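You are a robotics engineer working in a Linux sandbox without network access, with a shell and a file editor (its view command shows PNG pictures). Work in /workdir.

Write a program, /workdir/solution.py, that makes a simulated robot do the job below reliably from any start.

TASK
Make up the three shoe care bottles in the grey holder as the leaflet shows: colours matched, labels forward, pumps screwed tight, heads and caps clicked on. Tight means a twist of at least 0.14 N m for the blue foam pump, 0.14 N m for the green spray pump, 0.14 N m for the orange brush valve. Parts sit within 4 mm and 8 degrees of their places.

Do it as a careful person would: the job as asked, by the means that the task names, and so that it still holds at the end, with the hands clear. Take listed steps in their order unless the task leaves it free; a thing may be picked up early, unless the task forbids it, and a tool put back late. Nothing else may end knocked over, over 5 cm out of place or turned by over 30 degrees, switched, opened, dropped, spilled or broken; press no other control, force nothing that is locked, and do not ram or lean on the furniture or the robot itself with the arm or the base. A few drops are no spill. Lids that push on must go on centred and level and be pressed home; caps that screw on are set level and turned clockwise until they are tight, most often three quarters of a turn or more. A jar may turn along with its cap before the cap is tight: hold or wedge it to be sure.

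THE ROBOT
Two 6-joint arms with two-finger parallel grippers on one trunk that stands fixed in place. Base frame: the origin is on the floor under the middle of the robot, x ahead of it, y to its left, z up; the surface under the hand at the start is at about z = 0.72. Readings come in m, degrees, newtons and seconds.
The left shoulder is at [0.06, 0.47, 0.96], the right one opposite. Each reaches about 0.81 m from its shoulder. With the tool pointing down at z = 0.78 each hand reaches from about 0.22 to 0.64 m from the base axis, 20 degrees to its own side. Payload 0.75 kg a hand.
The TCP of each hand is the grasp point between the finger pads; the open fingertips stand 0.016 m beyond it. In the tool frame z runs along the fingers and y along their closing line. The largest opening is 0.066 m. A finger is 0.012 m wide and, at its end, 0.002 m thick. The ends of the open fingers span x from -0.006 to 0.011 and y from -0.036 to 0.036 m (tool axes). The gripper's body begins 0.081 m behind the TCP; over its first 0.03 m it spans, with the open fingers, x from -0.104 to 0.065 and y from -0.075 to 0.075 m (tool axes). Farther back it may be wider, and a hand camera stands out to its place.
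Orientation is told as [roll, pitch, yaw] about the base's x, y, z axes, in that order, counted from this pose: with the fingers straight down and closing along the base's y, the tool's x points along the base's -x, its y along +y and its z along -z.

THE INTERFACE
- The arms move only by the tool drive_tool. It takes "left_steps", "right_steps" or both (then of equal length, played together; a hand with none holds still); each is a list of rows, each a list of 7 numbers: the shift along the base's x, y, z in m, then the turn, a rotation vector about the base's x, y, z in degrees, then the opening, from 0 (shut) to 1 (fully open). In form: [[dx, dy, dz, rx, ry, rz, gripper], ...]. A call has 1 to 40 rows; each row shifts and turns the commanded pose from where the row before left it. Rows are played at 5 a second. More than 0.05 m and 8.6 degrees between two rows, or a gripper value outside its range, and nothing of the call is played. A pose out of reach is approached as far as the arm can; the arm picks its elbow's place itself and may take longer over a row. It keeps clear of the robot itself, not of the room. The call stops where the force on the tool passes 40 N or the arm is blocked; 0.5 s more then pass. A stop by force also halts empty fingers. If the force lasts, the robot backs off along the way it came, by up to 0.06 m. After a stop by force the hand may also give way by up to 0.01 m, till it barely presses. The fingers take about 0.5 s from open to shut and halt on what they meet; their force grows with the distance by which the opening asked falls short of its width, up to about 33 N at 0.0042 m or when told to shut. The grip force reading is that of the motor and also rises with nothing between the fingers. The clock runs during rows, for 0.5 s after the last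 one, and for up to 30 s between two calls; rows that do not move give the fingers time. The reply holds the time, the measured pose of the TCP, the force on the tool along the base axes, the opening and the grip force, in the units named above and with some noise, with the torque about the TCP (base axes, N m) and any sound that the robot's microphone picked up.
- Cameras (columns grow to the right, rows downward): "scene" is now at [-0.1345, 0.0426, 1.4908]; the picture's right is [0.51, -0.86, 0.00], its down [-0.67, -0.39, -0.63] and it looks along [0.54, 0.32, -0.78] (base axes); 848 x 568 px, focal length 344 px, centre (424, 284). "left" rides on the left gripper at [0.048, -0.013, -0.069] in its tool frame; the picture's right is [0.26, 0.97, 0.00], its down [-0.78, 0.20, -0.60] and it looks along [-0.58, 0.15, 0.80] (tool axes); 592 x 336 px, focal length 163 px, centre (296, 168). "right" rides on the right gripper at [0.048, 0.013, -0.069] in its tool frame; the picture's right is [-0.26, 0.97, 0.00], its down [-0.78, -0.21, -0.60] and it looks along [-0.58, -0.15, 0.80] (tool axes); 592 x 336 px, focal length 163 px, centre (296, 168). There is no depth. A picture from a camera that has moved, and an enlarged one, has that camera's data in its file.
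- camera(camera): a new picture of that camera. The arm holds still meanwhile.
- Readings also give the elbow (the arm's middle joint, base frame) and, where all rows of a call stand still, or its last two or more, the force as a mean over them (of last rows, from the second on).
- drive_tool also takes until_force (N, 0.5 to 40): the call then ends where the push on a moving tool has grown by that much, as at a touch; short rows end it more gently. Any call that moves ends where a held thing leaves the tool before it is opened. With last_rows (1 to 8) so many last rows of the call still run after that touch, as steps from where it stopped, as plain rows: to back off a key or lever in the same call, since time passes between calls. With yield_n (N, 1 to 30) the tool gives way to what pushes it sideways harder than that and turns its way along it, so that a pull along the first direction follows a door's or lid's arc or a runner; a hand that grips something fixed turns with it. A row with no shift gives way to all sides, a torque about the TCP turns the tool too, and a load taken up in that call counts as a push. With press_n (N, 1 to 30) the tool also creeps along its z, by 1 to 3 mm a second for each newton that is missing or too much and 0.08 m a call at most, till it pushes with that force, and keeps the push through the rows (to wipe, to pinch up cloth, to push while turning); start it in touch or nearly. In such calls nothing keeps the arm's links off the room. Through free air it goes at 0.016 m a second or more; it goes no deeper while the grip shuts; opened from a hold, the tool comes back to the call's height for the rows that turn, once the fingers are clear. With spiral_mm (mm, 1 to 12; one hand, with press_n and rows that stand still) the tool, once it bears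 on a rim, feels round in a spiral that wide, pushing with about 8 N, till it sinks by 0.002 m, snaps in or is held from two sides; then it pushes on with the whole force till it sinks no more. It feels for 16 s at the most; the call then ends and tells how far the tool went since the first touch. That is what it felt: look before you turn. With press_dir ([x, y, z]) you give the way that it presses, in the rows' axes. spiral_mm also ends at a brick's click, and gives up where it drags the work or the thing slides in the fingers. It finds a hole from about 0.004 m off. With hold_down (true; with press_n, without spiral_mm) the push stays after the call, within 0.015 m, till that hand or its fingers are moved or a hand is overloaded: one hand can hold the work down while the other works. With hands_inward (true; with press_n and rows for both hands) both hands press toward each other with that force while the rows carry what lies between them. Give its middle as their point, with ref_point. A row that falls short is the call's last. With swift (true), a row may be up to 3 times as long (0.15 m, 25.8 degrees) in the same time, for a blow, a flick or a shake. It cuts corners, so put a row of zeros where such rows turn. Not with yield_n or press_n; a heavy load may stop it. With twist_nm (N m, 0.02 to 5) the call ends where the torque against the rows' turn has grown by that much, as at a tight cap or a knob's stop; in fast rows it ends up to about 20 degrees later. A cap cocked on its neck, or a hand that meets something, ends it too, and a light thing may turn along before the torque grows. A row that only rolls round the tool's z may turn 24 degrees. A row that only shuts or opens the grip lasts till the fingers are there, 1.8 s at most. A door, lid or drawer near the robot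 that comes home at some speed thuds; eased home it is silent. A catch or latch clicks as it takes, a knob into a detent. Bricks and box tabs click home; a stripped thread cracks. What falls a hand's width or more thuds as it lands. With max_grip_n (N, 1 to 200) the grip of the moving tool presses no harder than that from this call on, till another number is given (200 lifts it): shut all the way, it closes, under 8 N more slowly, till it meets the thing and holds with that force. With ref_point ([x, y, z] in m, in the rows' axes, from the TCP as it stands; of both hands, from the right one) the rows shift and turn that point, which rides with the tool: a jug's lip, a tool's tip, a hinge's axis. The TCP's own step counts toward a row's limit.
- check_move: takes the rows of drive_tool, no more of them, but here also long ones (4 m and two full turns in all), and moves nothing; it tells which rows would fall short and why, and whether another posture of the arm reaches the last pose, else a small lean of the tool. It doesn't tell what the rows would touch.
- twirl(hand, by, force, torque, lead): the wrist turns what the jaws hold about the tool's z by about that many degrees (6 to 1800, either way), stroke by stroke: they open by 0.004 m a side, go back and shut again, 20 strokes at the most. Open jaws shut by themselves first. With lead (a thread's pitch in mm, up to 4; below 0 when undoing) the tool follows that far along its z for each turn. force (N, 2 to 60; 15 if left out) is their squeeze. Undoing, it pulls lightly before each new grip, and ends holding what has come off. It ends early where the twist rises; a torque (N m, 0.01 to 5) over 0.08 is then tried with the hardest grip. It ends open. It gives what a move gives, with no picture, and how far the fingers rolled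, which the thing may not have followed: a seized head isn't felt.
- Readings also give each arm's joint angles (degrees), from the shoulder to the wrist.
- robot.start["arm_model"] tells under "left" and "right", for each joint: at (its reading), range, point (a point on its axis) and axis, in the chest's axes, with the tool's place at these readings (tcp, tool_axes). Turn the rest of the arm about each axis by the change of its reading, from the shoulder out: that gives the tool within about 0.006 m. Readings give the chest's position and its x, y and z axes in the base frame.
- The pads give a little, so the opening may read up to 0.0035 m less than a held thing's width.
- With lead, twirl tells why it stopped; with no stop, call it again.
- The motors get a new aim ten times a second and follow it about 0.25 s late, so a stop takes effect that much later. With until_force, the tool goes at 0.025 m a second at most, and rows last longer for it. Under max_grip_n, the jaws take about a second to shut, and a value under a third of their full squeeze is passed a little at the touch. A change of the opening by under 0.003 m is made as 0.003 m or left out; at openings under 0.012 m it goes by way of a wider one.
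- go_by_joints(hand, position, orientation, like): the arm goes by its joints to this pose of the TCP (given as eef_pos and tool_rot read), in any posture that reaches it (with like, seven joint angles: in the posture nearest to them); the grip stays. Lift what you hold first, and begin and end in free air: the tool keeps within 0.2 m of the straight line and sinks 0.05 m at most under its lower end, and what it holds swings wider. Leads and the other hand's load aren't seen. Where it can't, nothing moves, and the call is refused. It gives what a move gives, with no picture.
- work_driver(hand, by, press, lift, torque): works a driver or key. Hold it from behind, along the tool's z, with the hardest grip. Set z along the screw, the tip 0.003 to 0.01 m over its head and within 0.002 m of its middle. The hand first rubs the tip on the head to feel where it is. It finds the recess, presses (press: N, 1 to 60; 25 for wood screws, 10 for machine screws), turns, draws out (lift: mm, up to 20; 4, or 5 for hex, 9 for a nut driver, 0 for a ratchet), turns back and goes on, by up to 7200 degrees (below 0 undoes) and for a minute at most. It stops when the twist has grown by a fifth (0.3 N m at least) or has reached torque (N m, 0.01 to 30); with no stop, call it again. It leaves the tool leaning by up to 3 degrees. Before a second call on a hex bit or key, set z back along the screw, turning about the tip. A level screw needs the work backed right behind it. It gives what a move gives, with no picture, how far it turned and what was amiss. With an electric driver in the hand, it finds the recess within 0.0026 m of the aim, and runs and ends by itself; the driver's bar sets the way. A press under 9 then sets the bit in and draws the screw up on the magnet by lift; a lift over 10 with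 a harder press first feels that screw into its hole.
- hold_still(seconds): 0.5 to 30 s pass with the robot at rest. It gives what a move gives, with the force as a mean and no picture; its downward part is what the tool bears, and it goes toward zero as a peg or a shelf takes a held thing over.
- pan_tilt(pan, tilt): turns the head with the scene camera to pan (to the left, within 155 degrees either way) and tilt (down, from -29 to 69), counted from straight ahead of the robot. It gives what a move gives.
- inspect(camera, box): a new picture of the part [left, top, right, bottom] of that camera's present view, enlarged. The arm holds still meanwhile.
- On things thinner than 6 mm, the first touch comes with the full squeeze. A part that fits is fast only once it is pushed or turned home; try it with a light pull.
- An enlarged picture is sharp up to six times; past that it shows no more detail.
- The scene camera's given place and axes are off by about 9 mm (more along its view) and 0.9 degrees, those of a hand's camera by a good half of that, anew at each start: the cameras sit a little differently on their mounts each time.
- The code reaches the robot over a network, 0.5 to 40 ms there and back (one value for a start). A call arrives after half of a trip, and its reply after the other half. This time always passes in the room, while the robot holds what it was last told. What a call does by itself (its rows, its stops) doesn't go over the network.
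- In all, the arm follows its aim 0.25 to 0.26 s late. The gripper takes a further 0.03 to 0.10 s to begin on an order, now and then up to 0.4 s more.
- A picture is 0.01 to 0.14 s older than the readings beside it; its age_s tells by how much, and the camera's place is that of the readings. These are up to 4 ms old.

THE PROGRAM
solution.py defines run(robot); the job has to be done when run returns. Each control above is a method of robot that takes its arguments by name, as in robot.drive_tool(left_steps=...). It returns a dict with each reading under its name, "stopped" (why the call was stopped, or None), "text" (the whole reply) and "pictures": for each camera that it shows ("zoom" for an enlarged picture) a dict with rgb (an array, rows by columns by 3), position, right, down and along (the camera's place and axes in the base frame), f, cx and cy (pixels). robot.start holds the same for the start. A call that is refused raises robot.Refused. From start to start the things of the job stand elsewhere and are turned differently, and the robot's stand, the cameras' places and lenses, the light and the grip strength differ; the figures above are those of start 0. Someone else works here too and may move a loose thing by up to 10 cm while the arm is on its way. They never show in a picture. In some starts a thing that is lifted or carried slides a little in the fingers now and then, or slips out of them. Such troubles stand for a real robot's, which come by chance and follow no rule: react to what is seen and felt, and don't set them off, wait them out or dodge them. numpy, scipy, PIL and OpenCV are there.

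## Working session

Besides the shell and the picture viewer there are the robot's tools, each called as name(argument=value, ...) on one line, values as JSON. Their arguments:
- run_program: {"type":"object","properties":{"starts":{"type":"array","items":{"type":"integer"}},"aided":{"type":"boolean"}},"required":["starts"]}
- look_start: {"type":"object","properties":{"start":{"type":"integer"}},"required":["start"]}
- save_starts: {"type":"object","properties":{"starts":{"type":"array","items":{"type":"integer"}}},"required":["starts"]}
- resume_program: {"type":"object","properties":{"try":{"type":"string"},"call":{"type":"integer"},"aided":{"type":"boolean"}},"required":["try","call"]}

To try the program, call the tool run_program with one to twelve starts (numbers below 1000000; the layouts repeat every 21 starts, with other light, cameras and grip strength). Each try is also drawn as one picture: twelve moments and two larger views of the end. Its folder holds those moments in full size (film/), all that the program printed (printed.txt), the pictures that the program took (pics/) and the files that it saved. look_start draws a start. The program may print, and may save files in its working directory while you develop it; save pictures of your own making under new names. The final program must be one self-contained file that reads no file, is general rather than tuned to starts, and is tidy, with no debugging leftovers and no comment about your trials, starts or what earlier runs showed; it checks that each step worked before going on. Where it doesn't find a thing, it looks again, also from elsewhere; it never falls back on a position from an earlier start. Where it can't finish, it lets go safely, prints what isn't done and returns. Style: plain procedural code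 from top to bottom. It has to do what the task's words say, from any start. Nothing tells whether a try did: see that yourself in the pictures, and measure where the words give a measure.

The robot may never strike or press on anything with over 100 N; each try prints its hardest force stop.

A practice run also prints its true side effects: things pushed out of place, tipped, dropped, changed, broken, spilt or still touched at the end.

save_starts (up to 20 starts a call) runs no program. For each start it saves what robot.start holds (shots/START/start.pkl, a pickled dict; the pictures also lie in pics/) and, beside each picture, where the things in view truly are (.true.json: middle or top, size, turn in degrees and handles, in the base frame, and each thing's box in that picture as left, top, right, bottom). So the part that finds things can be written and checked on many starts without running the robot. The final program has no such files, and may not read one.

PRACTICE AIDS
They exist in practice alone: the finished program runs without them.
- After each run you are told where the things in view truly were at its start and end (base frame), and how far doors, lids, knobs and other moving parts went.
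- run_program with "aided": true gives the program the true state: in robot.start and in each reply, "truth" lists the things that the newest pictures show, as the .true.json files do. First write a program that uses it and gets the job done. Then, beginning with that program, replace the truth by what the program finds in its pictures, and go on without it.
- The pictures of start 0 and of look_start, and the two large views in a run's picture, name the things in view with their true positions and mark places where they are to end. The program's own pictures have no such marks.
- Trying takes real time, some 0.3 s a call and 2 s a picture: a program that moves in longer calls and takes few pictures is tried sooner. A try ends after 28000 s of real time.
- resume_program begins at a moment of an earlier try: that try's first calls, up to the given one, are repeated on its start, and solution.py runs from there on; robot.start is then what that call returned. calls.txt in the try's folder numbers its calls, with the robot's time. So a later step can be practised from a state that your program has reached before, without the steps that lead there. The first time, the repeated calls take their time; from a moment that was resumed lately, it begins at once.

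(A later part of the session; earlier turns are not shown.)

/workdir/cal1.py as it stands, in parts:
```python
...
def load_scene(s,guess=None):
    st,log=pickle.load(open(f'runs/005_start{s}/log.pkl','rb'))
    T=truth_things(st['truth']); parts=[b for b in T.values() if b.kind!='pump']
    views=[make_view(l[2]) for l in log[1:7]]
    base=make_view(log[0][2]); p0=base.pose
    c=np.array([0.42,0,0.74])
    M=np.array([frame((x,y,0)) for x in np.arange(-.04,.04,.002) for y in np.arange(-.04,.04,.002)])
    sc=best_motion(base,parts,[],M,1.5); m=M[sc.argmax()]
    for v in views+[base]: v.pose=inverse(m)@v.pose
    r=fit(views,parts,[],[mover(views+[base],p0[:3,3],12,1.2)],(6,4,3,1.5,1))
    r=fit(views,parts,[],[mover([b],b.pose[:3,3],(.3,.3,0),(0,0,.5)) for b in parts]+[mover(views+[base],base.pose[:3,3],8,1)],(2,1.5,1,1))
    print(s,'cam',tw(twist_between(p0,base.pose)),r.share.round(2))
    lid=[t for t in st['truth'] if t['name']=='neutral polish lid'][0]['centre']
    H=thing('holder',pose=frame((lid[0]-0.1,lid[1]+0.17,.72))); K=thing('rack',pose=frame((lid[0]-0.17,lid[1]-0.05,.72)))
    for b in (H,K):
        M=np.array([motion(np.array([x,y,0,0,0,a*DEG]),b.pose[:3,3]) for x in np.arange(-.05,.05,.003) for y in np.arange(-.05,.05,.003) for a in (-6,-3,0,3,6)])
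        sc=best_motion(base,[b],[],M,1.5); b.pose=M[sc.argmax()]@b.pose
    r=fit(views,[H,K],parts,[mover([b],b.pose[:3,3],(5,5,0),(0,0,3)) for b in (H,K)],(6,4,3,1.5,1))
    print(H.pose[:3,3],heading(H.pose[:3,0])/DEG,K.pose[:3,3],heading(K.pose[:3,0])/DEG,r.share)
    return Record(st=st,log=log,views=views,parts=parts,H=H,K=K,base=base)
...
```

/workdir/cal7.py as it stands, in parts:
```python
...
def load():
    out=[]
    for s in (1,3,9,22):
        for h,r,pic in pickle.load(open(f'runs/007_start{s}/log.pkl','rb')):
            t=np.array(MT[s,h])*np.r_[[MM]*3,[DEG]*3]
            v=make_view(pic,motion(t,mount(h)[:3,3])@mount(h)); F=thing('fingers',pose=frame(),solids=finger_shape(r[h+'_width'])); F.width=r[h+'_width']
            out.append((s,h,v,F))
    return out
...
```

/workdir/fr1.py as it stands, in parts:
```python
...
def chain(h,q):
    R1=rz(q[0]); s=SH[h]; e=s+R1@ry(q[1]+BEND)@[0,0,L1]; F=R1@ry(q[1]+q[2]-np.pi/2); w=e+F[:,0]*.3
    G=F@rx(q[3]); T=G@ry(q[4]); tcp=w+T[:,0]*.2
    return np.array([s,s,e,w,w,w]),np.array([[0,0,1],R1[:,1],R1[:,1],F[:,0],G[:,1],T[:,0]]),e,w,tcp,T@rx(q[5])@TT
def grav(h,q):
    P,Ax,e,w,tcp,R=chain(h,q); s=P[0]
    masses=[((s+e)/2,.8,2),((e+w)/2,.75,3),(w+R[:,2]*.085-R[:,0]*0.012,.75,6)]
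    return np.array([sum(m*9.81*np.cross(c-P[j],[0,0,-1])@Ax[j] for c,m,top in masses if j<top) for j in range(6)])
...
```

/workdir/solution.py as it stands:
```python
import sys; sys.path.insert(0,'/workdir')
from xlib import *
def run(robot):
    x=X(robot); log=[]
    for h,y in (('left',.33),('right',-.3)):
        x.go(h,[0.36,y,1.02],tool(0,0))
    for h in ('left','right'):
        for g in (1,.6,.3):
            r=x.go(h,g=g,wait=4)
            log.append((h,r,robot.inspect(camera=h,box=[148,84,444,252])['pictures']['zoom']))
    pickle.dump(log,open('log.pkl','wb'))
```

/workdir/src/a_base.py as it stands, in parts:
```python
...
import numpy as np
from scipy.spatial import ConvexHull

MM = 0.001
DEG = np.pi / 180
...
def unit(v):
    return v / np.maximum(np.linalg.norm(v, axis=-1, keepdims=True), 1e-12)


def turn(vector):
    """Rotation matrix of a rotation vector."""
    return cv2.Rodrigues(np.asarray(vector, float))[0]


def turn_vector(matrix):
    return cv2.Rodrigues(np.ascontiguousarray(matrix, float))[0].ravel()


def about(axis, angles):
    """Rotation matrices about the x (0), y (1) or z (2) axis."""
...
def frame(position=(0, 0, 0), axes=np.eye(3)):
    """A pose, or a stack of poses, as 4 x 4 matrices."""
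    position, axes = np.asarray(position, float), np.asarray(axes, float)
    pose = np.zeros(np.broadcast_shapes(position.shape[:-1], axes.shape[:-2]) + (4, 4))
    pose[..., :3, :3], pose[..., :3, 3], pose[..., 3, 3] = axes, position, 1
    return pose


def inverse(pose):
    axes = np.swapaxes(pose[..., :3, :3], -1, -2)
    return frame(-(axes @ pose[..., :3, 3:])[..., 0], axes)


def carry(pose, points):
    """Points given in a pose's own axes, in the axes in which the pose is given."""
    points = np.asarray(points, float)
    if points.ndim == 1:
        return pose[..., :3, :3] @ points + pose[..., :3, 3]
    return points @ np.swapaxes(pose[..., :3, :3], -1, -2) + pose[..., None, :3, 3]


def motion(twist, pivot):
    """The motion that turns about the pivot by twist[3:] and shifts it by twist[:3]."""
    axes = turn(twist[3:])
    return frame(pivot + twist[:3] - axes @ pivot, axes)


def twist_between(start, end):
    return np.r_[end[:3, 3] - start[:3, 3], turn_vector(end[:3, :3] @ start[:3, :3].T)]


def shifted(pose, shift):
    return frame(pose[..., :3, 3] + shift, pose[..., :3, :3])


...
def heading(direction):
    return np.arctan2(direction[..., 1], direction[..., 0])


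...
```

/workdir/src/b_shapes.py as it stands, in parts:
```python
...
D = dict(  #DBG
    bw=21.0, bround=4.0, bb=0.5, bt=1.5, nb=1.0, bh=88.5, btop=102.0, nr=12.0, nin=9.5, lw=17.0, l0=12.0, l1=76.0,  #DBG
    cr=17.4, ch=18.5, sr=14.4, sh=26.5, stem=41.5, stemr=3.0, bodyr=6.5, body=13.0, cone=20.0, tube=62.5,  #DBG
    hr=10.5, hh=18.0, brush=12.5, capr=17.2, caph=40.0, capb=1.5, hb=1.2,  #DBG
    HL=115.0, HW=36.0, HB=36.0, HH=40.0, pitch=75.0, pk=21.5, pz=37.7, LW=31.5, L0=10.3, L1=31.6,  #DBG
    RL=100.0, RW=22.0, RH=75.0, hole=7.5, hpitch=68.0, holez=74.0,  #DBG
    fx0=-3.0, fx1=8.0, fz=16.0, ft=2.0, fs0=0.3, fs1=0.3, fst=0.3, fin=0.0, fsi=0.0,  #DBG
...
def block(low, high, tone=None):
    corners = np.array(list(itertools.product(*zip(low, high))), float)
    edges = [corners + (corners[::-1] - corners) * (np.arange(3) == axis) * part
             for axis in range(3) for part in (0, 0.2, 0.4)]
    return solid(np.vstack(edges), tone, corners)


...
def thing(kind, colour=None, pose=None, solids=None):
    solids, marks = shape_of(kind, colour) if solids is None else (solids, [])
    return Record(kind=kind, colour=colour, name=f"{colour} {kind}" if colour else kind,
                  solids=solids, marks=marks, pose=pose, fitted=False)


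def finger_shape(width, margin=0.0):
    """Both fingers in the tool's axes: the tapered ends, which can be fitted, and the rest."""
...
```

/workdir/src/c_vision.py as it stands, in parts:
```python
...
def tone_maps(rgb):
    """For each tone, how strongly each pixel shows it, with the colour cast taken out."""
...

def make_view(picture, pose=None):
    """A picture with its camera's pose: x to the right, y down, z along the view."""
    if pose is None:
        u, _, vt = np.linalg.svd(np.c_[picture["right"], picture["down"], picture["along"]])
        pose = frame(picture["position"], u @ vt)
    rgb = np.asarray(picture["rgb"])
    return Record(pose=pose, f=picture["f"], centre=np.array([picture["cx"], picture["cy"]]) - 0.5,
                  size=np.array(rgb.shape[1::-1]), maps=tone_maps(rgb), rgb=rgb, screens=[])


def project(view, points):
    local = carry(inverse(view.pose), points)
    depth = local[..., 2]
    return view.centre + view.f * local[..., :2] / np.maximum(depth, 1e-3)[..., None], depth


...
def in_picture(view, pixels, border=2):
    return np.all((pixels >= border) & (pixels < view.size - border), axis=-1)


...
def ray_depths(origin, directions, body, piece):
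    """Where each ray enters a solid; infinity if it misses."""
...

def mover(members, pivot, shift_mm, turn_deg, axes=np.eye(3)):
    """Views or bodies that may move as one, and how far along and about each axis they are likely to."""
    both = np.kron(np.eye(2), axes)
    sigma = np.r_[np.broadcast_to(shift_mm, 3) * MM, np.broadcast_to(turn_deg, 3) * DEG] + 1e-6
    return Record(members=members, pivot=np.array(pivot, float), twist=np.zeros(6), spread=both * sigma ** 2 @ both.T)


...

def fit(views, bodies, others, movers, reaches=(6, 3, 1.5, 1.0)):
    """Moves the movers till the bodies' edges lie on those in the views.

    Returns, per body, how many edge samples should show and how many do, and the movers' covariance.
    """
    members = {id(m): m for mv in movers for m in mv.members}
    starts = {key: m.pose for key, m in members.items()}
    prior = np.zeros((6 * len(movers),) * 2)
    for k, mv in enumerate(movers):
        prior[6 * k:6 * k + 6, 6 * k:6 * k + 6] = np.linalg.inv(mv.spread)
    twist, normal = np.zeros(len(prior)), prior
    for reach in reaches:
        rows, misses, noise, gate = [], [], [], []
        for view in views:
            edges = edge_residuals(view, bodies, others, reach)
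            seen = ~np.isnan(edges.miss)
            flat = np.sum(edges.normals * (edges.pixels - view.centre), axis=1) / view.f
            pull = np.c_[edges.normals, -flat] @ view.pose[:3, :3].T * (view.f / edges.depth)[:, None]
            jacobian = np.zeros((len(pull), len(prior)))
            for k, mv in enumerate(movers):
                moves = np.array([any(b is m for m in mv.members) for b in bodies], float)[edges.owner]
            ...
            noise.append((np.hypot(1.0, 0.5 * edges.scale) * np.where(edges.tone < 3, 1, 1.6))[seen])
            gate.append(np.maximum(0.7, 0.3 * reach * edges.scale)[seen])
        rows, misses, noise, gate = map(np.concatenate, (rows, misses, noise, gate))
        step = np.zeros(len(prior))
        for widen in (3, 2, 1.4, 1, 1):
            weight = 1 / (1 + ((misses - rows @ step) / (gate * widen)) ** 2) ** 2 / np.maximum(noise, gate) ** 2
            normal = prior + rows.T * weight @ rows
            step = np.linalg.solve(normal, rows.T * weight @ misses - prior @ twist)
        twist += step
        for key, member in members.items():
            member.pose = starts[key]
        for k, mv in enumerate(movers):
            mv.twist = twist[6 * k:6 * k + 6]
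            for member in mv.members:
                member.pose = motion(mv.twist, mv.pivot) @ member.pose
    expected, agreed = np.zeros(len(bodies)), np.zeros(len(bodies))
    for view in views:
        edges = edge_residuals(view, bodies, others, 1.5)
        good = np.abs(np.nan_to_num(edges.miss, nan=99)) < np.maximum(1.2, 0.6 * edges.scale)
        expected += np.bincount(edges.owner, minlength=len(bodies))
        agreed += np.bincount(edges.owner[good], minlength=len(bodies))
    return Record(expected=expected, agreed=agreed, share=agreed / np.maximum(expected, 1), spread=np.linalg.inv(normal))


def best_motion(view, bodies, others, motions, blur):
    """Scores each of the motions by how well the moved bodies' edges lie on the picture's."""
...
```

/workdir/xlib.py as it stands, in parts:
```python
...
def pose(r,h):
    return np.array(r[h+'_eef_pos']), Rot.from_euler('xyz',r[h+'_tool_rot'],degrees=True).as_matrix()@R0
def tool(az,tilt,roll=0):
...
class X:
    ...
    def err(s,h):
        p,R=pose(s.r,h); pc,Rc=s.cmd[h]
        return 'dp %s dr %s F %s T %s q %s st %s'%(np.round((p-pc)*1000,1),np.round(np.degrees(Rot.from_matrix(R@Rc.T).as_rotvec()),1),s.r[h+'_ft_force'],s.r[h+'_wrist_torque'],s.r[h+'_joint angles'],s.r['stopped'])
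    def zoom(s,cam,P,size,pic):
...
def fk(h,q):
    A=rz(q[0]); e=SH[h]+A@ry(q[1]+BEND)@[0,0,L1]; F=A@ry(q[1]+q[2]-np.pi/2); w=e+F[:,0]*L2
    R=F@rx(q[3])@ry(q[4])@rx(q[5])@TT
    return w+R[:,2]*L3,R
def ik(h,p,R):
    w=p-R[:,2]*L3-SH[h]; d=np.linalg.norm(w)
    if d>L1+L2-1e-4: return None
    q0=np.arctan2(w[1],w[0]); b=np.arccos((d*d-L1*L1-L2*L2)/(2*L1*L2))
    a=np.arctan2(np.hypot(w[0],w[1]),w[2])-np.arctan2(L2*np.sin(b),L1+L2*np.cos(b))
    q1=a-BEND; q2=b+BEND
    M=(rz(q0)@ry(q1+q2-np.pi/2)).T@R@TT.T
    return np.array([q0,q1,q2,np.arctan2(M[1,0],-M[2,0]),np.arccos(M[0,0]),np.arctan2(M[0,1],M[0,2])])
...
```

View /workdir/v/a.png

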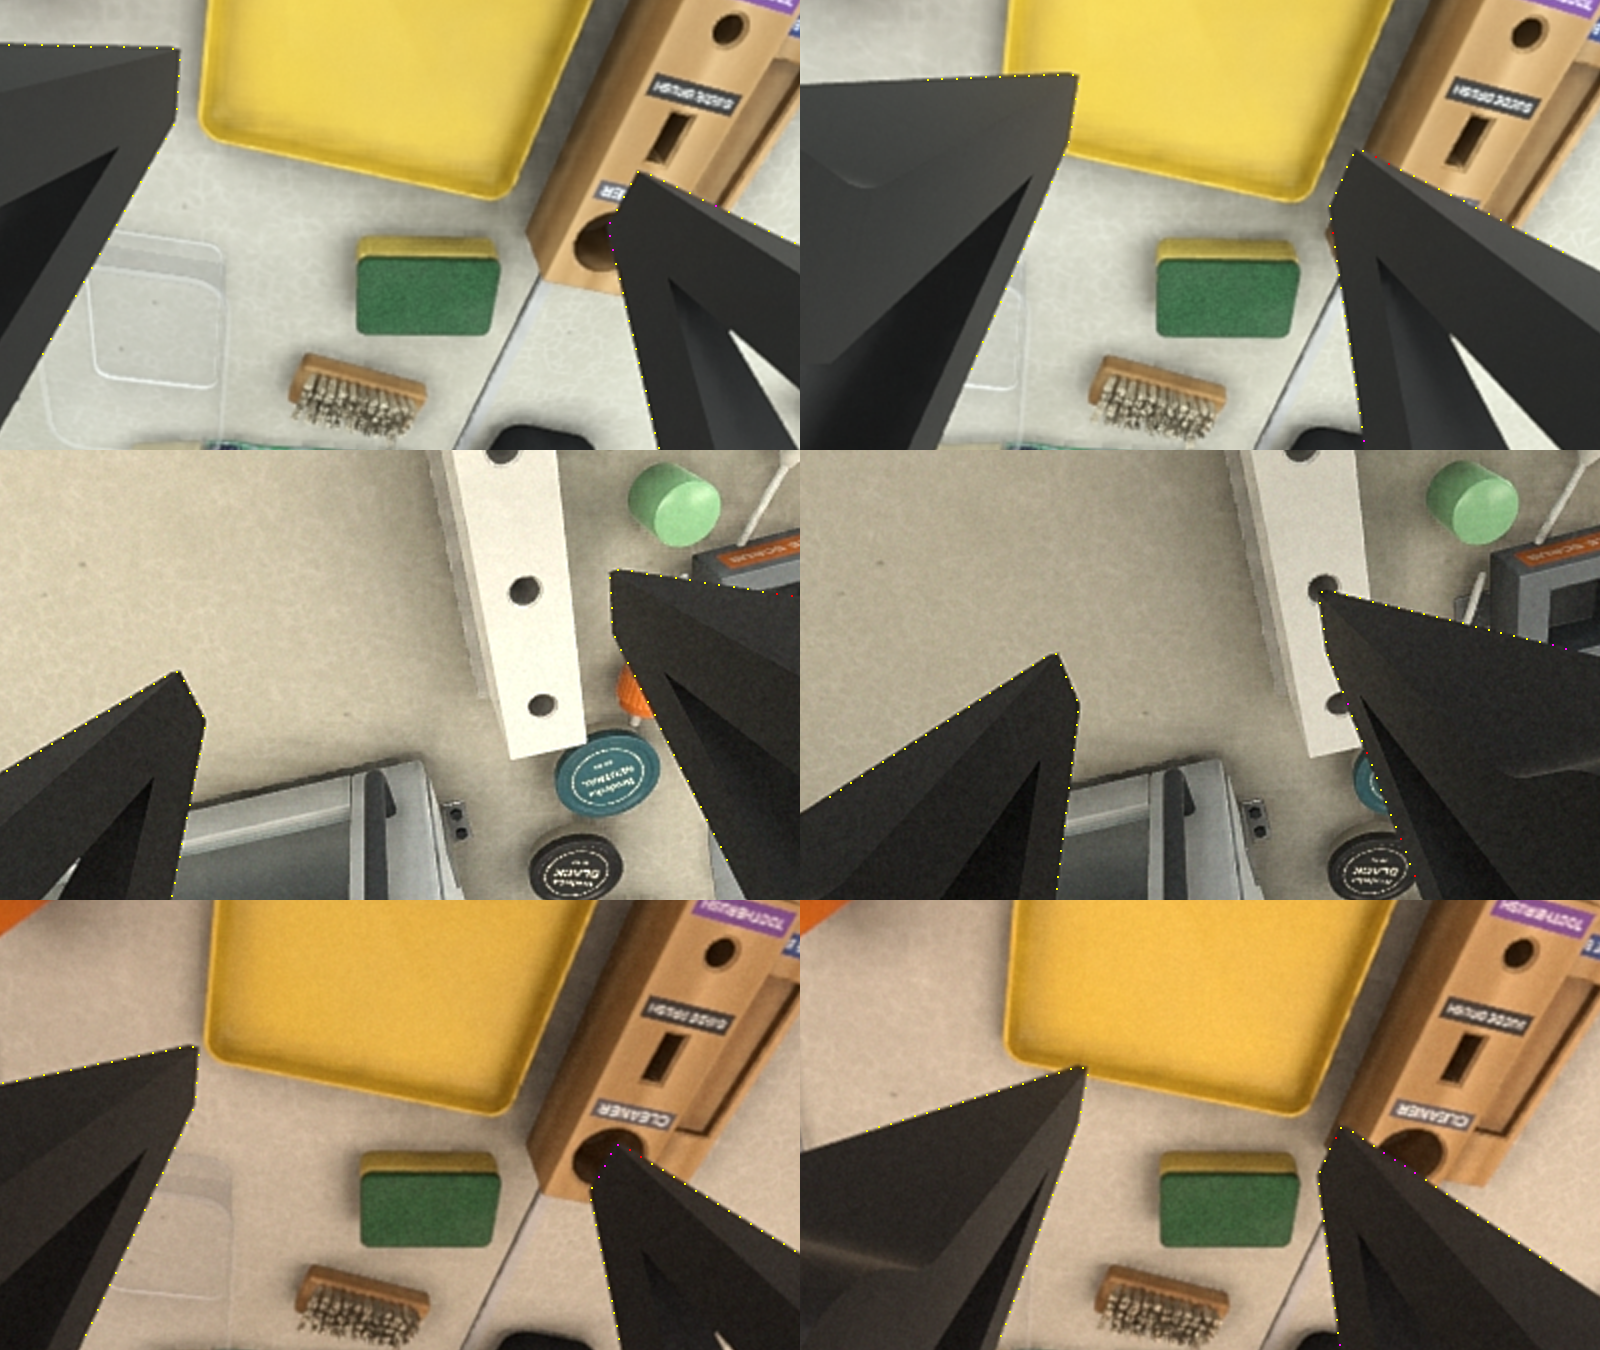

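```bash
cd /workdir && python3 - <<'E'
s=open('src/b_shapes.py').read()
import re
s=re.sub(r"fx0=-3.0.*fsi=0.0,","fx0=-1.75, fx1=8.2, fz=16.5, ft=1.5, fs0=0.36, fs1=0.19, fst=0.46, fin=0.0, fsi=0.1,",s)
open('src/b_shapes.py','w').write(s)
import pickle,cv2,numpy as np
ims=[]
for s in (1,9):
    st,log=pickle.load(open(f'runs/005_start{s}/log.pkl','rb'))
    for k in (2,5): ims.append(log[k][2]['rgb'][...,::-1])
cv2.imwrite('v/a.png',np.vstack([np.hstack(ims[:2]),np.hstack(ims[2:])]))
E
```

```text
(no output)
```

View /workdir/v/a.png

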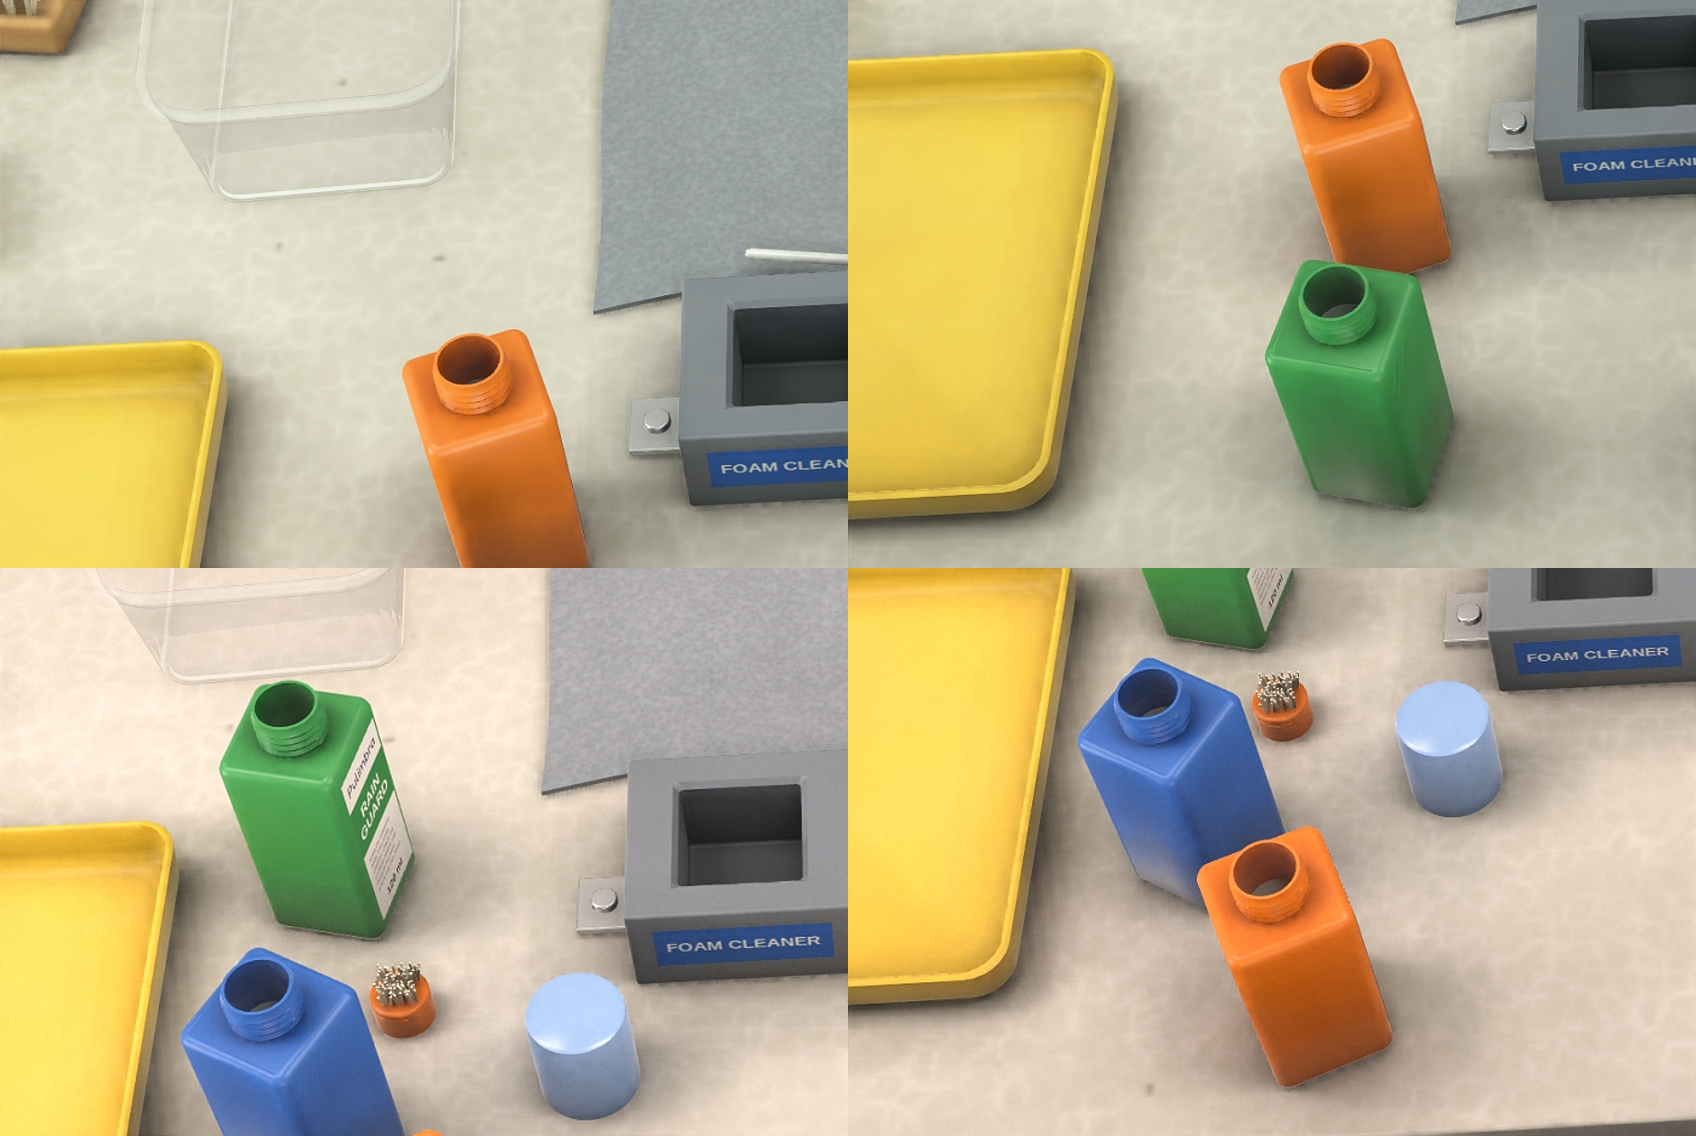

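```bash
cd /workdir && cat > fr4.py <<'E'
exec(open('fr1.py').read().split("h='left'")[0])
h='left'
for s,p in ((1,[-0.12,0.23,8.43,1.06,-0.74,0]),(3,[-0.37,-0.89,11.01,1.1,-0.77,-0.08]),(22,[-0.25,-0.56,9.07,1.07,-0.75,0.05])):
    p=np.array(p); L=pickle.load(open(f'runs/006_start{s}/log.pkl','rb')); E=[];Tq=[];G=[]
    for tag,qc,q,t,F,T,st in L:
        P,R=fk(h,qc); c=ik(h,P+p[:3]/1000,R@Rot.from_rotvec(np.radians(p[3:6])).as_matrix())
        Pj,Ax,e,w,tcp,R=chain(h,q); J=np.c_[np.cross(Ax,tcp-Pj),Ax]
        Tq.append(J@np.r_[F,T]); E.append(np.degrees(c-q)); G.append(grav(h,q))
    E,Tq,G=map(np.array,(E,Tq,G))
    for j in range(6):
        X=np.c_[E[:,j],G[:,j],np.ones(len(E))]; b=np.linalg.lstsq(X,Tq[:,j],rcond=None)[0]
        print(s,j,b,'res',(Tq[:,j]-X@b).std().round(3),'sd',Tq[:,j].std().round(3))
E
python3 fr4.py
```

```text
1 0 [-0.06  0.   -0.03] res 0.228 sd 0.228
1 1 [-0.35 -0.   -0.1 ] res 0.278 sd 0.332
1 2 [-0.69  0.59 -2.48] res 0.438 sd 0.589
1 3 [-0.08  0.   -0.01] res 0.106 sd 0.108
1 4 [-0.07 -0.06  0.03] res 0.325 sd 0.326
1 5 [-0.03 -0.16  0.  ] res 0.038 sd 0.04
3 0 [-0.28  0.   -0.04] res 0.215 sd 0.228
3 1 [-0.31 -0.   -0.06] res 0.282 sd 0.319
3 2 [-0.88  0.46 -2.14] res 0.342 sd 0.542
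3 3 [-0.05  0.07 -0.01] res 0.111 sd 0.113
3 4 [ 0.16 -0.22  0.06] res 0.285 sd 0.29
3 5 [-0.04 -0.06 -0.01] res 0.032 sd 0.035
22 0 [-0.41  0.   -0.03] res 0.244 sd 0.26
22 1 [-0.28  0.01 -0.11] res 0.297 sd 0.326
22 2 [-0.91  0.75 -3.08] res 0.333 sd 0.569
22 3 [-0.03  0.   -0.  ] res 0.124 sd 0.124
22 4 [-0.   -0.26  0.1 ] res 0.293 sd 0.295
22 5 [-0.05 -0.46  0.  ] res 0.033 sd 0.04
```

```bash
cd /workdir && cat > src/d_arms.py <<'E'


# ---------------------------------------------------------------- the arms
# Joint angles are waist, shoulder, elbow, forearm roll, wrist pitch and wrist roll. "Read" poses
# are those that the motors report; "true" ones have the calibration applied.

UPPER_ARM, FOREARM, HAND_LENGTH, ELBOW_BEND = np.hypot(0.3, 0.06), 0.3, 0.2, np.arctan2(0.06, 0.3)
WRIST_TO_TOOL = np.array([[0, 0, 1.0], [0, 1, 0], [-1, 0, 0]])
JOINT_LOW = np.array([-110, -90, 26, -160, 14, -165]) * DEG
JOINT_HIGH = np.array([110, 66, 165, 160, 120, 165]) * DEG
STIFFNESS = np.array([43, 265, 227, 10, 37, 10.0])
SAG = np.array([0, 0.15, 0.2, 0.3, 0, 0]) * DEG
FRICTION = np.array([0.2, 0.15, 0.2, 0.13, 0.08, 0.25]) * DEG
LOAD_FRICTION = np.array([0, 0.09, 0.085, 0, 0, 0]) * DEG
FULL_OPENING = 0.066

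# The calibration: joint zeros, joint flex per N m, the arm's base, the camera's mount, a local rest.
ZEROS, FLEX, BASE, MOUNT, LOCAL = (slice(k, k + 6) for k in range(0, 30, 6))
CALIBRATION_SIGMA = np.r_[np.full(6, 2.0 * DEG), np.array([0, 0.15, 0.6, 0.6, 0.8, 0]) * DEG,
                          np.array([14, 14, 3]) * MM, np.array([0.15, 0.15, 1.2]) * DEG,
                          np.full(3, 6 * MM), np.full(3, 0.45 * DEG), np.full(3, 1.0 * MM), np.full(3, 0.25 * DEG)]


def make_arm(name):
    side = 1 if name == "left" else -1
    along = unit(np.array([-0.577, 0.1525 * side, 0.802]))
    down = unit(np.cross(along, (0.256 * side, 0.967, 0)))
    return Record(name=name, side=side, shoulder=np.array([0.06, 0.47 * side, 0.96]),
                  mount=frame((0.048, -0.013 * side, -0.069), np.c_[np.cross(down, along), down, along]),
                  state=np.zeros(30), spread=np.diag(CALIBRATION_SIGMA ** 2 + 1e-14), looked_from=None,
                  q=None, aim=None, opening=FULL_OPENING, width=FULL_OPENING, load=None, in_hand=None)


def links(arm, q):
    """The tool's read pose, with each joint's place and axis, at joint angles q."""
    waist = about(2, q[..., 0])
    elbow = arm.shoulder + (waist @ about(1, q[..., 1] + ELBOW_BEND))[..., 2] * UPPER_ARM
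    forearm = waist @ about(1, q[..., 1] + q[..., 2] - np.pi / 2)
    wrist = elbow + forearm[..., 0] * FOREARM
    rolled = forearm @ about(0, q[..., 3])
    hand = rolled @ about(1, q[..., 4])
    shoulder = arm.shoulder + 0 * elbow
    return Record(tool=frame(wrist + hand[..., 0] * HAND_LENGTH, hand @ about(0, q[..., 5]) @ WRIST_TO_TOOL),
                  places=np.stack([shoulder, shoulder, elbow, wrist, wrist, wrist], -2),
                  axes=np.stack([waist[..., 2], waist[..., 1], waist[..., 1], forearm[..., 0], rolled[..., 1], hand[..., 0]], -2))


def joints_for(arm, tool):
    """The joint angles that give a read pose; the elbow is straight where that is out of reach."""
    wrist = tool[..., :3, 3] - tool[..., :3, 2] * HAND_LENGTH - arm.shoulder
    cosine = (np.sum(wrist ** 2, -1) - UPPER_ARM ** 2 - FOREARM ** 2) / (2 * UPPER_ARM * FOREARM)
    bend = np.arccos(np.clip(cosine, -1, 1))
    lean = (np.arctan2(np.hypot(wrist[..., 0], wrist[..., 1]), wrist[..., 2])
            - np.arctan2(FOREARM * np.sin(bend), UPPER_ARM + FOREARM * np.cos(bend)))
    forearm = about(2, heading(wrist)) @ about(1, lean + bend - np.pi / 2)
    rest = np.swapaxes(forearm, -1, -2) @ tool[..., :3, :3] @ WRIST_TO_TOOL.T
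    return np.stack([heading(wrist), lean - ELBOW_BEND, bend + ELBOW_BEND,
                     np.arctan2(rest[..., 1, 0], -rest[..., 2, 0]), np.arccos(np.clip(rest[..., 0, 0], -1, 1)),
                     np.arctan2(rest[..., 0, 1], rest[..., 0, 2])], -1)


def joint_room(q):
    return np.minimum(q - JOINT_LOW, JOINT_HIGH - q).min(-1)


def joint_loads(chain, point, force):
    """The torques on the joints from a force at a point of the hand."""
    return np.sum(np.cross(point[..., None, :] - chain.places, np.asarray(force)[..., None, :]) * chain.axes, -1)


def weight_loads(arm, q):
    chain = links(arm, q)
    shoulder, elbow, wrist = (chain.places[..., k, :] for k in (0, 2, 3))
    loads = joint_loads(chain, carry(chain.tool, (-0.012, 0, -0.115)), -7.4 * UP)
    loads += joint_loads(chain, (elbow + wrist) / 2, -7.4 * UP) * (np.arange(6) < 3)
    loads += joint_loads(chain, (shoulder + elbow) / 2, -7.8 * UP) * (np.arange(6) < 2)
    if arm.load is not None and arm.load.kind == "bottle":
        loads += joint_loads(chain, chain.tool[..., :3, 3], -1.2 * UP)
    return loads


def true_tool(arm, q, state=None):
    state = arm.state if state is None else state
    tool = links(arm, q + state[ZEROS] + state[FLEX] * weight_loads(arm, q)).tool
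    tool = motion(state[BASE], np.array([0.45, 0, TABLE_Z])) @ tool
    return frame(tool[..., :3, 3] + state[LOCAL][:3], turn(state[LOCAL][3:]) @ tool[..., :3, :3])


def true_mount(arm, state=None):
    return motion((arm.state if state is None else state)[MOUNT], arm.mount[:3, 3]) @ arm.mount


def joints_to_reach(arm, tool):
    """The joint readings at which the tool truly has these poses."""
    tool = frame(tool[..., :3, 3] - arm.state[LOCAL][:3], turn(-arm.state[LOCAL][3:]) @ tool[..., :3, :3])
    q = joints_for(arm, inverse(motion(arm.state[BASE], np.array([0.45, 0, TABLE_Z]))) @ tool) - arm.state[ZEROS]
    return q - arm.state[FLEX] * weight_loads(arm, q - arm.state[FLEX] * weight_loads(arm, q))


def tool_pose(position, towards=0.0, lean=0.0, roll=0.0):
    """The tool pointing down, leant out towards a heading and rolled about its own axis."""
    return frame(position, about(2, towards) @ about(1, -np.asarray(lean)) @ np.diag([-1.0, 1, -1]) @ about(2, roll))


def take_readings(cell, reply):
    for arm in cell.arms:
        roll, pitch, yaw = np.array(reply[arm.name + "_tool_rot"]) * DEG
        axes = about(2, yaw) @ about(1, pitch) @ about(0, roll) @ np.diag([-1.0, 1, -1])
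        arm.q = joints_for(arm, frame(reply[arm.name + "_eef_pos"], axes))
        arm.width = reply[arm.name + "_width"]
        arm.force, arm.torque = np.array(reply[arm.name + "_ft_force"]), np.array(reply[arm.name + "_wrist_torque"])
        place_hand(arm)
    cell.reply = reply


def place_hand(arm):
    arm.tool = true_tool(arm, arm.q)
    if arm.load is not None:
        arm.load.pose = arm.tool @ arm.in_hand


def dead_band(arm, q):
    """The aim that would hold the joints at q without friction, and how far friction lets it stray."""
    loads = weight_loads(arm, q)
    return q - SAG * loads, FRICTION + LOAD_FRICTION * np.abs(loads)


def play(cell, arm, aims, openings=None, **options):
    """Sends joint aims to the arm as rows. Returns why it was stopped, if it was."""
    poses = links(arm, np.vstack([arm.aim, aims])).tool
    openings = np.broadcast_to(arm.opening if openings is None else openings, len(aims))
    rows = []
    for start, end, opening in zip(poses, poses[1:], openings):
        twist = twist_between(start, end)
        count = int(max(np.linalg.norm(twist[:3]) / 0.048, np.linalg.norm(twist[3:]) / (8.4 * DEG))) + 1
        rows += [[*map(float, np.r_[twist[:3], twist[3:] / DEG] / count), float(np.clip(opening / FULL_OPENING, 0, 1))]] * count
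    arm.aim, arm.opening = aims[-1], openings[-1]
    for first in range(0, len(rows), 40):
        take_readings(cell, cell.robot.drive_tool(**{arm.name + "_steps": rows[first:first + 40]}, **options))
        trace(cell, arm, "play", len(rows), options)  #DBG
        if cell.reply["stopped"]:
            arm.aim = dead_band(arm, arm.q)[0]
            return cell.reply["stopped"]
    return None


def follow(cell, arm, path, free=True, push=(0, 0, 0), openings=None, **options):
    """Takes the joints along a path, leading them by their friction and by the loads of a push.

    In free air the aim is then corrected by where the joints came to rest.
    """
    start, path = arm.q, np.atleast_2d(path)
    ways = np.clip(np.diff(np.vstack([start, path]), axis=0) / (0.03 * DEG), -1, 1)
    middle, band = dead_band(arm, path)
    chain = links(arm, path)
    aims = middle + band * ways + joint_loads(chain, chain.tool[:, :3, 3], push) / STIFFNESS
    stopped = play(cell, arm, np.vstack([aims, aims[-1]]), openings, **options)
    if free and not stopped:
        middle, band = dead_band(arm, arm.q)
        moved = (np.abs(ways[-1]) == 1) & (np.abs(arm.q - start) > 0.15 * DEG)
        arm.aim = np.where(moved, middle + band * ways[-1], np.clip(arm.aim, middle - band, middle + band))
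    return stopped


def eased(count):
    """Fractions of a way that start and end slowly."""
    rate = np.minimum(np.minimum(np.arange(1, count + 1), 0.8 * np.arange(count, 0, -1) - 0.4), 3)
    return np.cumsum(rate) / rate.sum()


def line(start, end, step=0.01):
    """Poses along the straight way between two poses, about a step apart."""
    twist = twist_between(start, end)
    count = int(max(np.linalg.norm(twist[:3]) / step, np.linalg.norm(twist[3:]) / (5 * DEG))) + 2
    return np.array([motion(twist * part, start[:3, 3]) @ start for part in eased(count)])


def settle(cell, arm, goal, within=0.6 * MM, point=(0, 0, 0)):
    """Corrects the tool's pose till a point that rides with it is where the goal puts it."""
    for _ in range(5):
        miss = carry(goal, point) - carry(arm.tool, point)
        askew = np.linalg.norm(twist_between(arm.tool, goal)[3:]) > 0.6 * DEG
        if np.linalg.norm(miss) < within and not askew:
            break
        follow(cell, arm, joints_to_reach(arm, goal if askew else shifted(arm.tool, miss)))


def move_straight(cell, arm, goal, step=0.01, **options):
    return follow(cell, arm, joints_to_reach(arm, line(arm.tool, goal, step)), **options)


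def set_opening(cell, arm, opening, **options):
    play(cell, arm, np.tile(arm.aim, (4, 1)), opening, **options)
E
cat > build.py <<'E'
import glob,sys,re
final='final' in sys.argv
src=''.join(open(f).read() for f in sorted(glob.glob('/workdir/src/*.py')))
if final:
    src=''.join(l for l in src.splitlines(True) if '#DBG' not in l)
else:
    src+='\n\n'+open('/workdir/debug.py').read()
    for a in sys.argv[1:]: src+='\n\n'+open(a).read()
open('/workdir/solution.py','w').write(src); print(len(src.splitlines()),'lines')
E
```

```text
(no output)
```

```bash
cd /workdir && python3 - <<'E'
s=open('src/b_shapes.py').read()
s=s.replace("bw=21.0, bround=4.0, bb=0.5, bt=1.5, nb=1.0, bh=88.5, btop=102.0, nr=12.0, nin=9.5","bw=20.9, bround=4.7, bb=1.5, bt=1.4, nb=1.0, bh=87.0, btop=101.7, nr=11.7, nin=9.5")
s=s.replace("HL=115.0, HW=36.0, HB=36.0, HH=40.0, pitch=75.0, pk=21.5, pz=37.7, LW=31.5, L0=10.3, L1=31.6","HL=114.8, HW=35.8, HB=36.0, HH=39.0, pitch=75.0, pk=21.65, pz=37.5, LW=31.3, L0=10.0, L1=30.8")
s=s.replace("RH=75.0, hole=7.5","RH=74.8, hole=7.3")
s=s.replace("""                  solids=solids, marks=marks, pose=pose, fitted=False)""","""                  solids=solids, marks=marks, pose=pose, seat=None)""")
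s+='''

def hand_shape(width, margin=0.0):
    """The fingers, their rail, the cameras, the motor and the wrist, in the tool's axes."""
    boxes = [((-27, -77, -106), (27, 77, -74)), ((-20, -width / MM / 2 - 30, -74), (24, width / MM / 2 + 30, -61)),
             ((27, -26, -104), (66, 26, -72)), ((-111, -22, -153), (-58, 22, -110)),
             ((-60, -30, -145), (20, 30, -100)), ((-37, -37, -235), (37, 37, -145))]
    return finger_shape(width, margin) + [block(low, high) for low, high in boxes]
'''
open('src/b_shapes.py','w').write(s)
s=open('src/c_vision.py').read()
s=s.replace('''def make_view(picture, pose=None):
    """A picture with its camera's pose: x to the right, y down, z along the view."""
    if pose is None:
        u, _, vt = np.linalg.svd(np.c_[picture["right"], picture["down"], picture["along"]])
        pose = frame(picture["position"], u @ vt)
    rgb = np.asarray(picture["rgb"])
    return Record(pose=pose, f=picture["f"], centre=np.array([picture["cx"], picture["cy"]]) - 0.5,
                  size=np.array(rgb.shape[1::-1]), maps=tone_maps(rgb), rgb=rgb, screens=[])
''','''def lens_of(picture):
    """A picture's camera, with its pose as read: x to the right, y down, z along the view."""
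    u, _, vt = np.linalg.svd(np.c_[picture["right"], picture["down"], picture["along"]])
    return Record(pose=frame(picture["position"], u @ vt), f=picture["f"], screens=[],
                  centre=np.array([picture["cx"], picture["cy"]]) - 0.5, size=np.array(np.shape(picture["rgb"])[1::-1]))


def make_view(picture):
    view = lens_of(picture)
    view.maps = tone_maps(np.asarray(picture["rgb"]))
    view.rgb = np.asarray(picture["rgb"])  #DBG
    return view
''')
s=s.replace('''def mover(members, pivot, shift_mm, turn_deg, axes=np.eye(3)):
    """Views or bodies that may move as one, and how far along and about each axis they are likely to."""
    both = np.kron(np.eye(2), axes)
    sigma = np.r_[np.broadcast_to(shift_mm, 3) * MM, np.broadcast_to(turn_deg, 3) * DEG] + 1e-6
    return Record(members=members, pivot=np.array(pivot, float), twist=np.zeros(6), spread=both * sigma ** 2 @ both.T)
''','''def likely(shift_mm, turn_deg, axes=np.eye(3)):
    """The covariance of a motion, from how far along and about each axis it is likely to go."""
    both = np.kron(np.eye(2), axes)
    sigma = np.r_[np.broadcast_to(shift_mm, 3) * MM, np.broadcast_to(turn_deg, 3) * DEG] + 1e-6
    return both * sigma ** 2 @ both.T


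def mover(members, pivot, spread):
    """Views or bodies that may move as one."""
    return Record(members=members, pivot=np.array(pivot, float), twist=np.zeros(6), spread=spread)
''')
s=s.replace('''    Returns, per body, how many edge samples should show and how many do, and the movers' covariance.''','''    Each mover is left with its twist and the covariance that remains. Returns, per body, how many
    edge samples should show and how many do.''')
s=s.replace('''    return Record(expected=expected, agreed=agreed, share=agreed / np.maximum(expected, 1), spread=np.linalg.inv(normal))''','''    for k, mv in enumerate(movers):
        mv.remains = np.linalg.inv(normal)[6 * k:6 * k + 6, 6 * k:6 * k + 6]
    return Record(expected=expected, agreed=agreed, share=agreed / np.maximum(expected, 1))''')
s+='''

def search(view, bodies, others, spread, pivot, reach):
    """The motion, within a spread, that best lays the bodies on the picture. The reach is in pixels."""
    draws, twist = np.random.default_rng(0).normal(size=(2500, 6)) @ np.linalg.cholesky(spread).T, np.zeros(6)
    for scale, blur in ((1.3, reach), (0.45, reach * 0.7), (0.15, reach * 0.5)):
        twists = twist + scale * draws
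        axes = Rotation.from_rotvec(twists[:, 3:]).as_matrix()
        motions = frame(pivot + twists[:, :3] - axes @ pivot, axes)
        twist = twists[best_motion(view, bodies, others, motions, blur).argmax()]
    return twist


def clear_sight(view, points, bodies):
    """Which of the points the camera sees, with none of the bodies in the way."""
    pixels, depth = project(view, points)
    seen = in_picture(view, pixels, 4) & (depth > 0.03)
    eye = view.pose[:3, 3]
    for body in bodies + view.screens:
        for piece in body.solids:
            seen[seen] = ray_depths(eye, points[seen] - eye, body, piece) > 0.995
    return seen
'''
s=s.replace('''def fit(views, bodies, others, movers, reaches=(6, 3, 1.5, 1.0)):''','''def fit(views, bodies, others, movers, reaches):''')
s=s.replace('''    twist, normal = np.zeros(len(prior)), prior
    for reach in reaches:
''','''    twist, normal = np.ravel([mv.twist for mv in movers]), prior

    def apply_twists():
        for key, member in members.items():
            member.pose = starts[key]
        for k, mv in enumerate(movers):
            mv.twist = twist[6 * k:6 * k + 6]
            for member in mv.members:
                member.pose = motion(mv.twist, mv.pivot) @ member.pose

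    apply_twists()
    for reach in reaches:
''')
s=s.replace('''        twist += step
        for key, member in members.items():
            member.pose = starts[key]
        for k, mv in enumerate(movers):
            mv.twist = twist[6 * k:6 * k + 6]
            for member in mv.members:
                member.pose = motion(mv.twist, mv.pivot) @ member.pose
    expected''','''        twist += step
        apply_twists()
    expected''')
open('src/c_vision.py','w').write(s)
s=open('src/a_base.py').read()
s=s.replace("from scipy.spatial import ConvexHull\n","from scipy.spatial import ConvexHull\nfrom scipy.spatial.transform import Rotation\n")
s=s.replace('''def turn_vector(matrix):
    return cv2.Rodrigues(np.ascontiguousarray(matrix, float))[0].ravel()''','''def turn_vector(matrix):
    return Rotation.from_matrix(matrix).as_rotvec()''')
open('src/a_base.py','w').write(s)
s=open('src/d_arms.py').read()
s=s.replace('''def make_arm(name):
    side = 1 if name == "left" else -1
    along = unit(np.array([-0.577, 0.1525 * side, 0.802]))
    down = unit(np.cross(along, (0.256 * side, 0.967, 0)))
    return Record(name=name, side=side, shoulder=np.array([0.06, 0.47 * side, 0.96]),
                  mount=frame((0.048, -0.013 * side, -0.069), np.c_[np.cross(down, along), down, along]),
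                  state=np.zeros(30), spread=np.diag(CALIBRATION_SIGMA ** 2 + 1e-14), looked_from=None,
                  q=None, aim=None, opening=FULL_OPENING, width=FULL_OPENING, load=None, in_hand=None)
''','''def read_tool(reply, name):
    roll, pitch, yaw = np.array(reply[name + "_tool_rot"]) * DEG
    return frame(reply[name + "_eef_pos"], about(2, yaw) @ about(1, pitch) @ about(0, roll) @ np.diag([-1.0, 1, -1]))


def make_arm(start, name, side):
    lens = lens_of(start["pictures"][name])
    arm = Record(name=name, side=side, shoulder=np.array([0.06, 0.47 * side, 0.96]), lens=lens,
                 mount=inverse(read_tool(start, name)) @ lens.pose, looked_from=np.zeros(6),
                 state=np.zeros(30), spread=np.diag(CALIBRATION_SIGMA ** 2 + 1e-14),
                 opening=FULL_OPENING, load=None, in_hand=None)
    arm.aim = dead_band(arm, joints_for(arm, read_tool(start, name)))[0]
    return arm
''')
s=s.replace('''        roll, pitch, yaw = np.array(reply[arm.name + "_tool_rot"]) * DEG
        axes = about(2, yaw) @ about(1, pitch) @ about(0, roll) @ np.diag([-1.0, 1, -1])
        arm.q = joints_for(arm, frame(reply[arm.name + "_eef_pos"], axes))
''','''        arm.q = joints_for(arm, read_tool(reply, arm.name))
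''')
open('src/d_arms.py','w').write(s)
E
cat > debug.py <<'E'
import pickle, time as _time
np.set_printoptions(precision=2, suppress=True, linewidth=170)
_LOG = []
def log(*a):
    if not _LOG: _LOG.append(open('log.txt', 'w', buffering=1))
    print(*a, file=_LOG[0])
def tw(t): return np.r_[t[:3] / MM, t[3:] / DEG].round(1)
def trace(cell, arm, what, n, options):
    cell.calls = getattr(cell, 'calls', 0) + 1
    r = cell.reply
    extra = [l for l in r['text'].splitlines() if not l.startswith(('time:', 'left', 'right', 'chest', 'head pan'))]
    log(f"  {r['time']:6.1f} {arm.name[0]} {n:2d}", (arm.tool[:3, 3] / MM).round(1), 'w%.1f' % (arm.width / MM), 'g', r[arm.name + '_grasp_force'], 'F', arm.force, 'T', arm.torque, options or '', r['stopped'] or '', *extra)
E
cat > exp1.py <<'E'
def run(robot):
    cell=Record(robot=robot,arms=[make_arm(robot.start,'left',1),make_arm(robot.start,'right',-1)])
    take_readings(cell,robot.start); L=[]
    def go(arm,T):
        q=joints_for(arm,T); assert joint_room(q)>0,q/DEG
        n=int(np.abs(q-arm.q).max()/(4*DEG))+3
        follow(cell,arm,arm.q+eased(n)[:,None]*(q-arm.q))
        e=tw(twist_between(T,arm.tool)); c=cell.calls; settle(cell,arm,T); log('err',e,'->',tw(twist_between(T,arm.tool)),cell.calls-c)
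    for arm in cell.arms: go(arm,tool_pose((0.28,0.5*arm.side,1.03)))
    robot.pan_tilt(pan=6,tilt=52); r=robot.camera(camera='scene'); p=r['pictures']['scene']; lens=lens_of(p); L.append(('scene',None,p))
    lid=[t for t in r['truth'] if t['name']=='yellow tray'][0]['centre']; H=np.array([lid[0]+.063,lid[1]-.375,.72]); truth=r['truth']
    def zoom(cam,lens,pts):
        px=project(lens,pts)[0]; c=(px.max(0)+px.min(0))/2; half=((px.max(0)-px.min(0))/lens.size).max()*lens.size/2
        c=np.clip(c,half,lens.size-half)
        return robot.inspect(camera=cam,box=[int(x) for x in np.r_[c-half,c+half]])['pictures']['zoom']
    for dx in (-.14,.06):
        for dy in (.26,-.02,-.3):
            L.append(('scene',None,zoom('scene',lens,H+(dx,dy,0)+np.array(list(itertools.product((-.11,.11),(-.16,.16),(0,.07)))))))
    for arm in cell.arms:
        s=arm.side
        for T in (tool_pose((0.36,max(H[1]+.1,.1) if s>0 else min(H[1]-.22,-.08),0.95),0,0),tool_pose((0.42,max(H[1]-.02,.02) if s>0 else min(H[1]-.15,-.02),0.92),-s*50*DEG,25*DEG),tool_pose((0.45,H[1]+(.2 if s>0 else -.32),0.92),-s*70*DEG,20*DEG)):
            go(arm,T); L.append((arm.name,cell.reply,robot.camera(camera=arm.name)['pictures'][arm.name]))
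            L.append((arm.name,cell.reply,robot.inspect(camera=arm.name,box=[148,84,444,252])['pictures']['zoom']))
        go(arm,tool_pose((0.28,0.5*arm.side,1.03)))
    pickle.dump((robot.start,truth,L),open('log.pkl','wb'))
E
python3 build.py exp1.py
```

```text
725 lines
```

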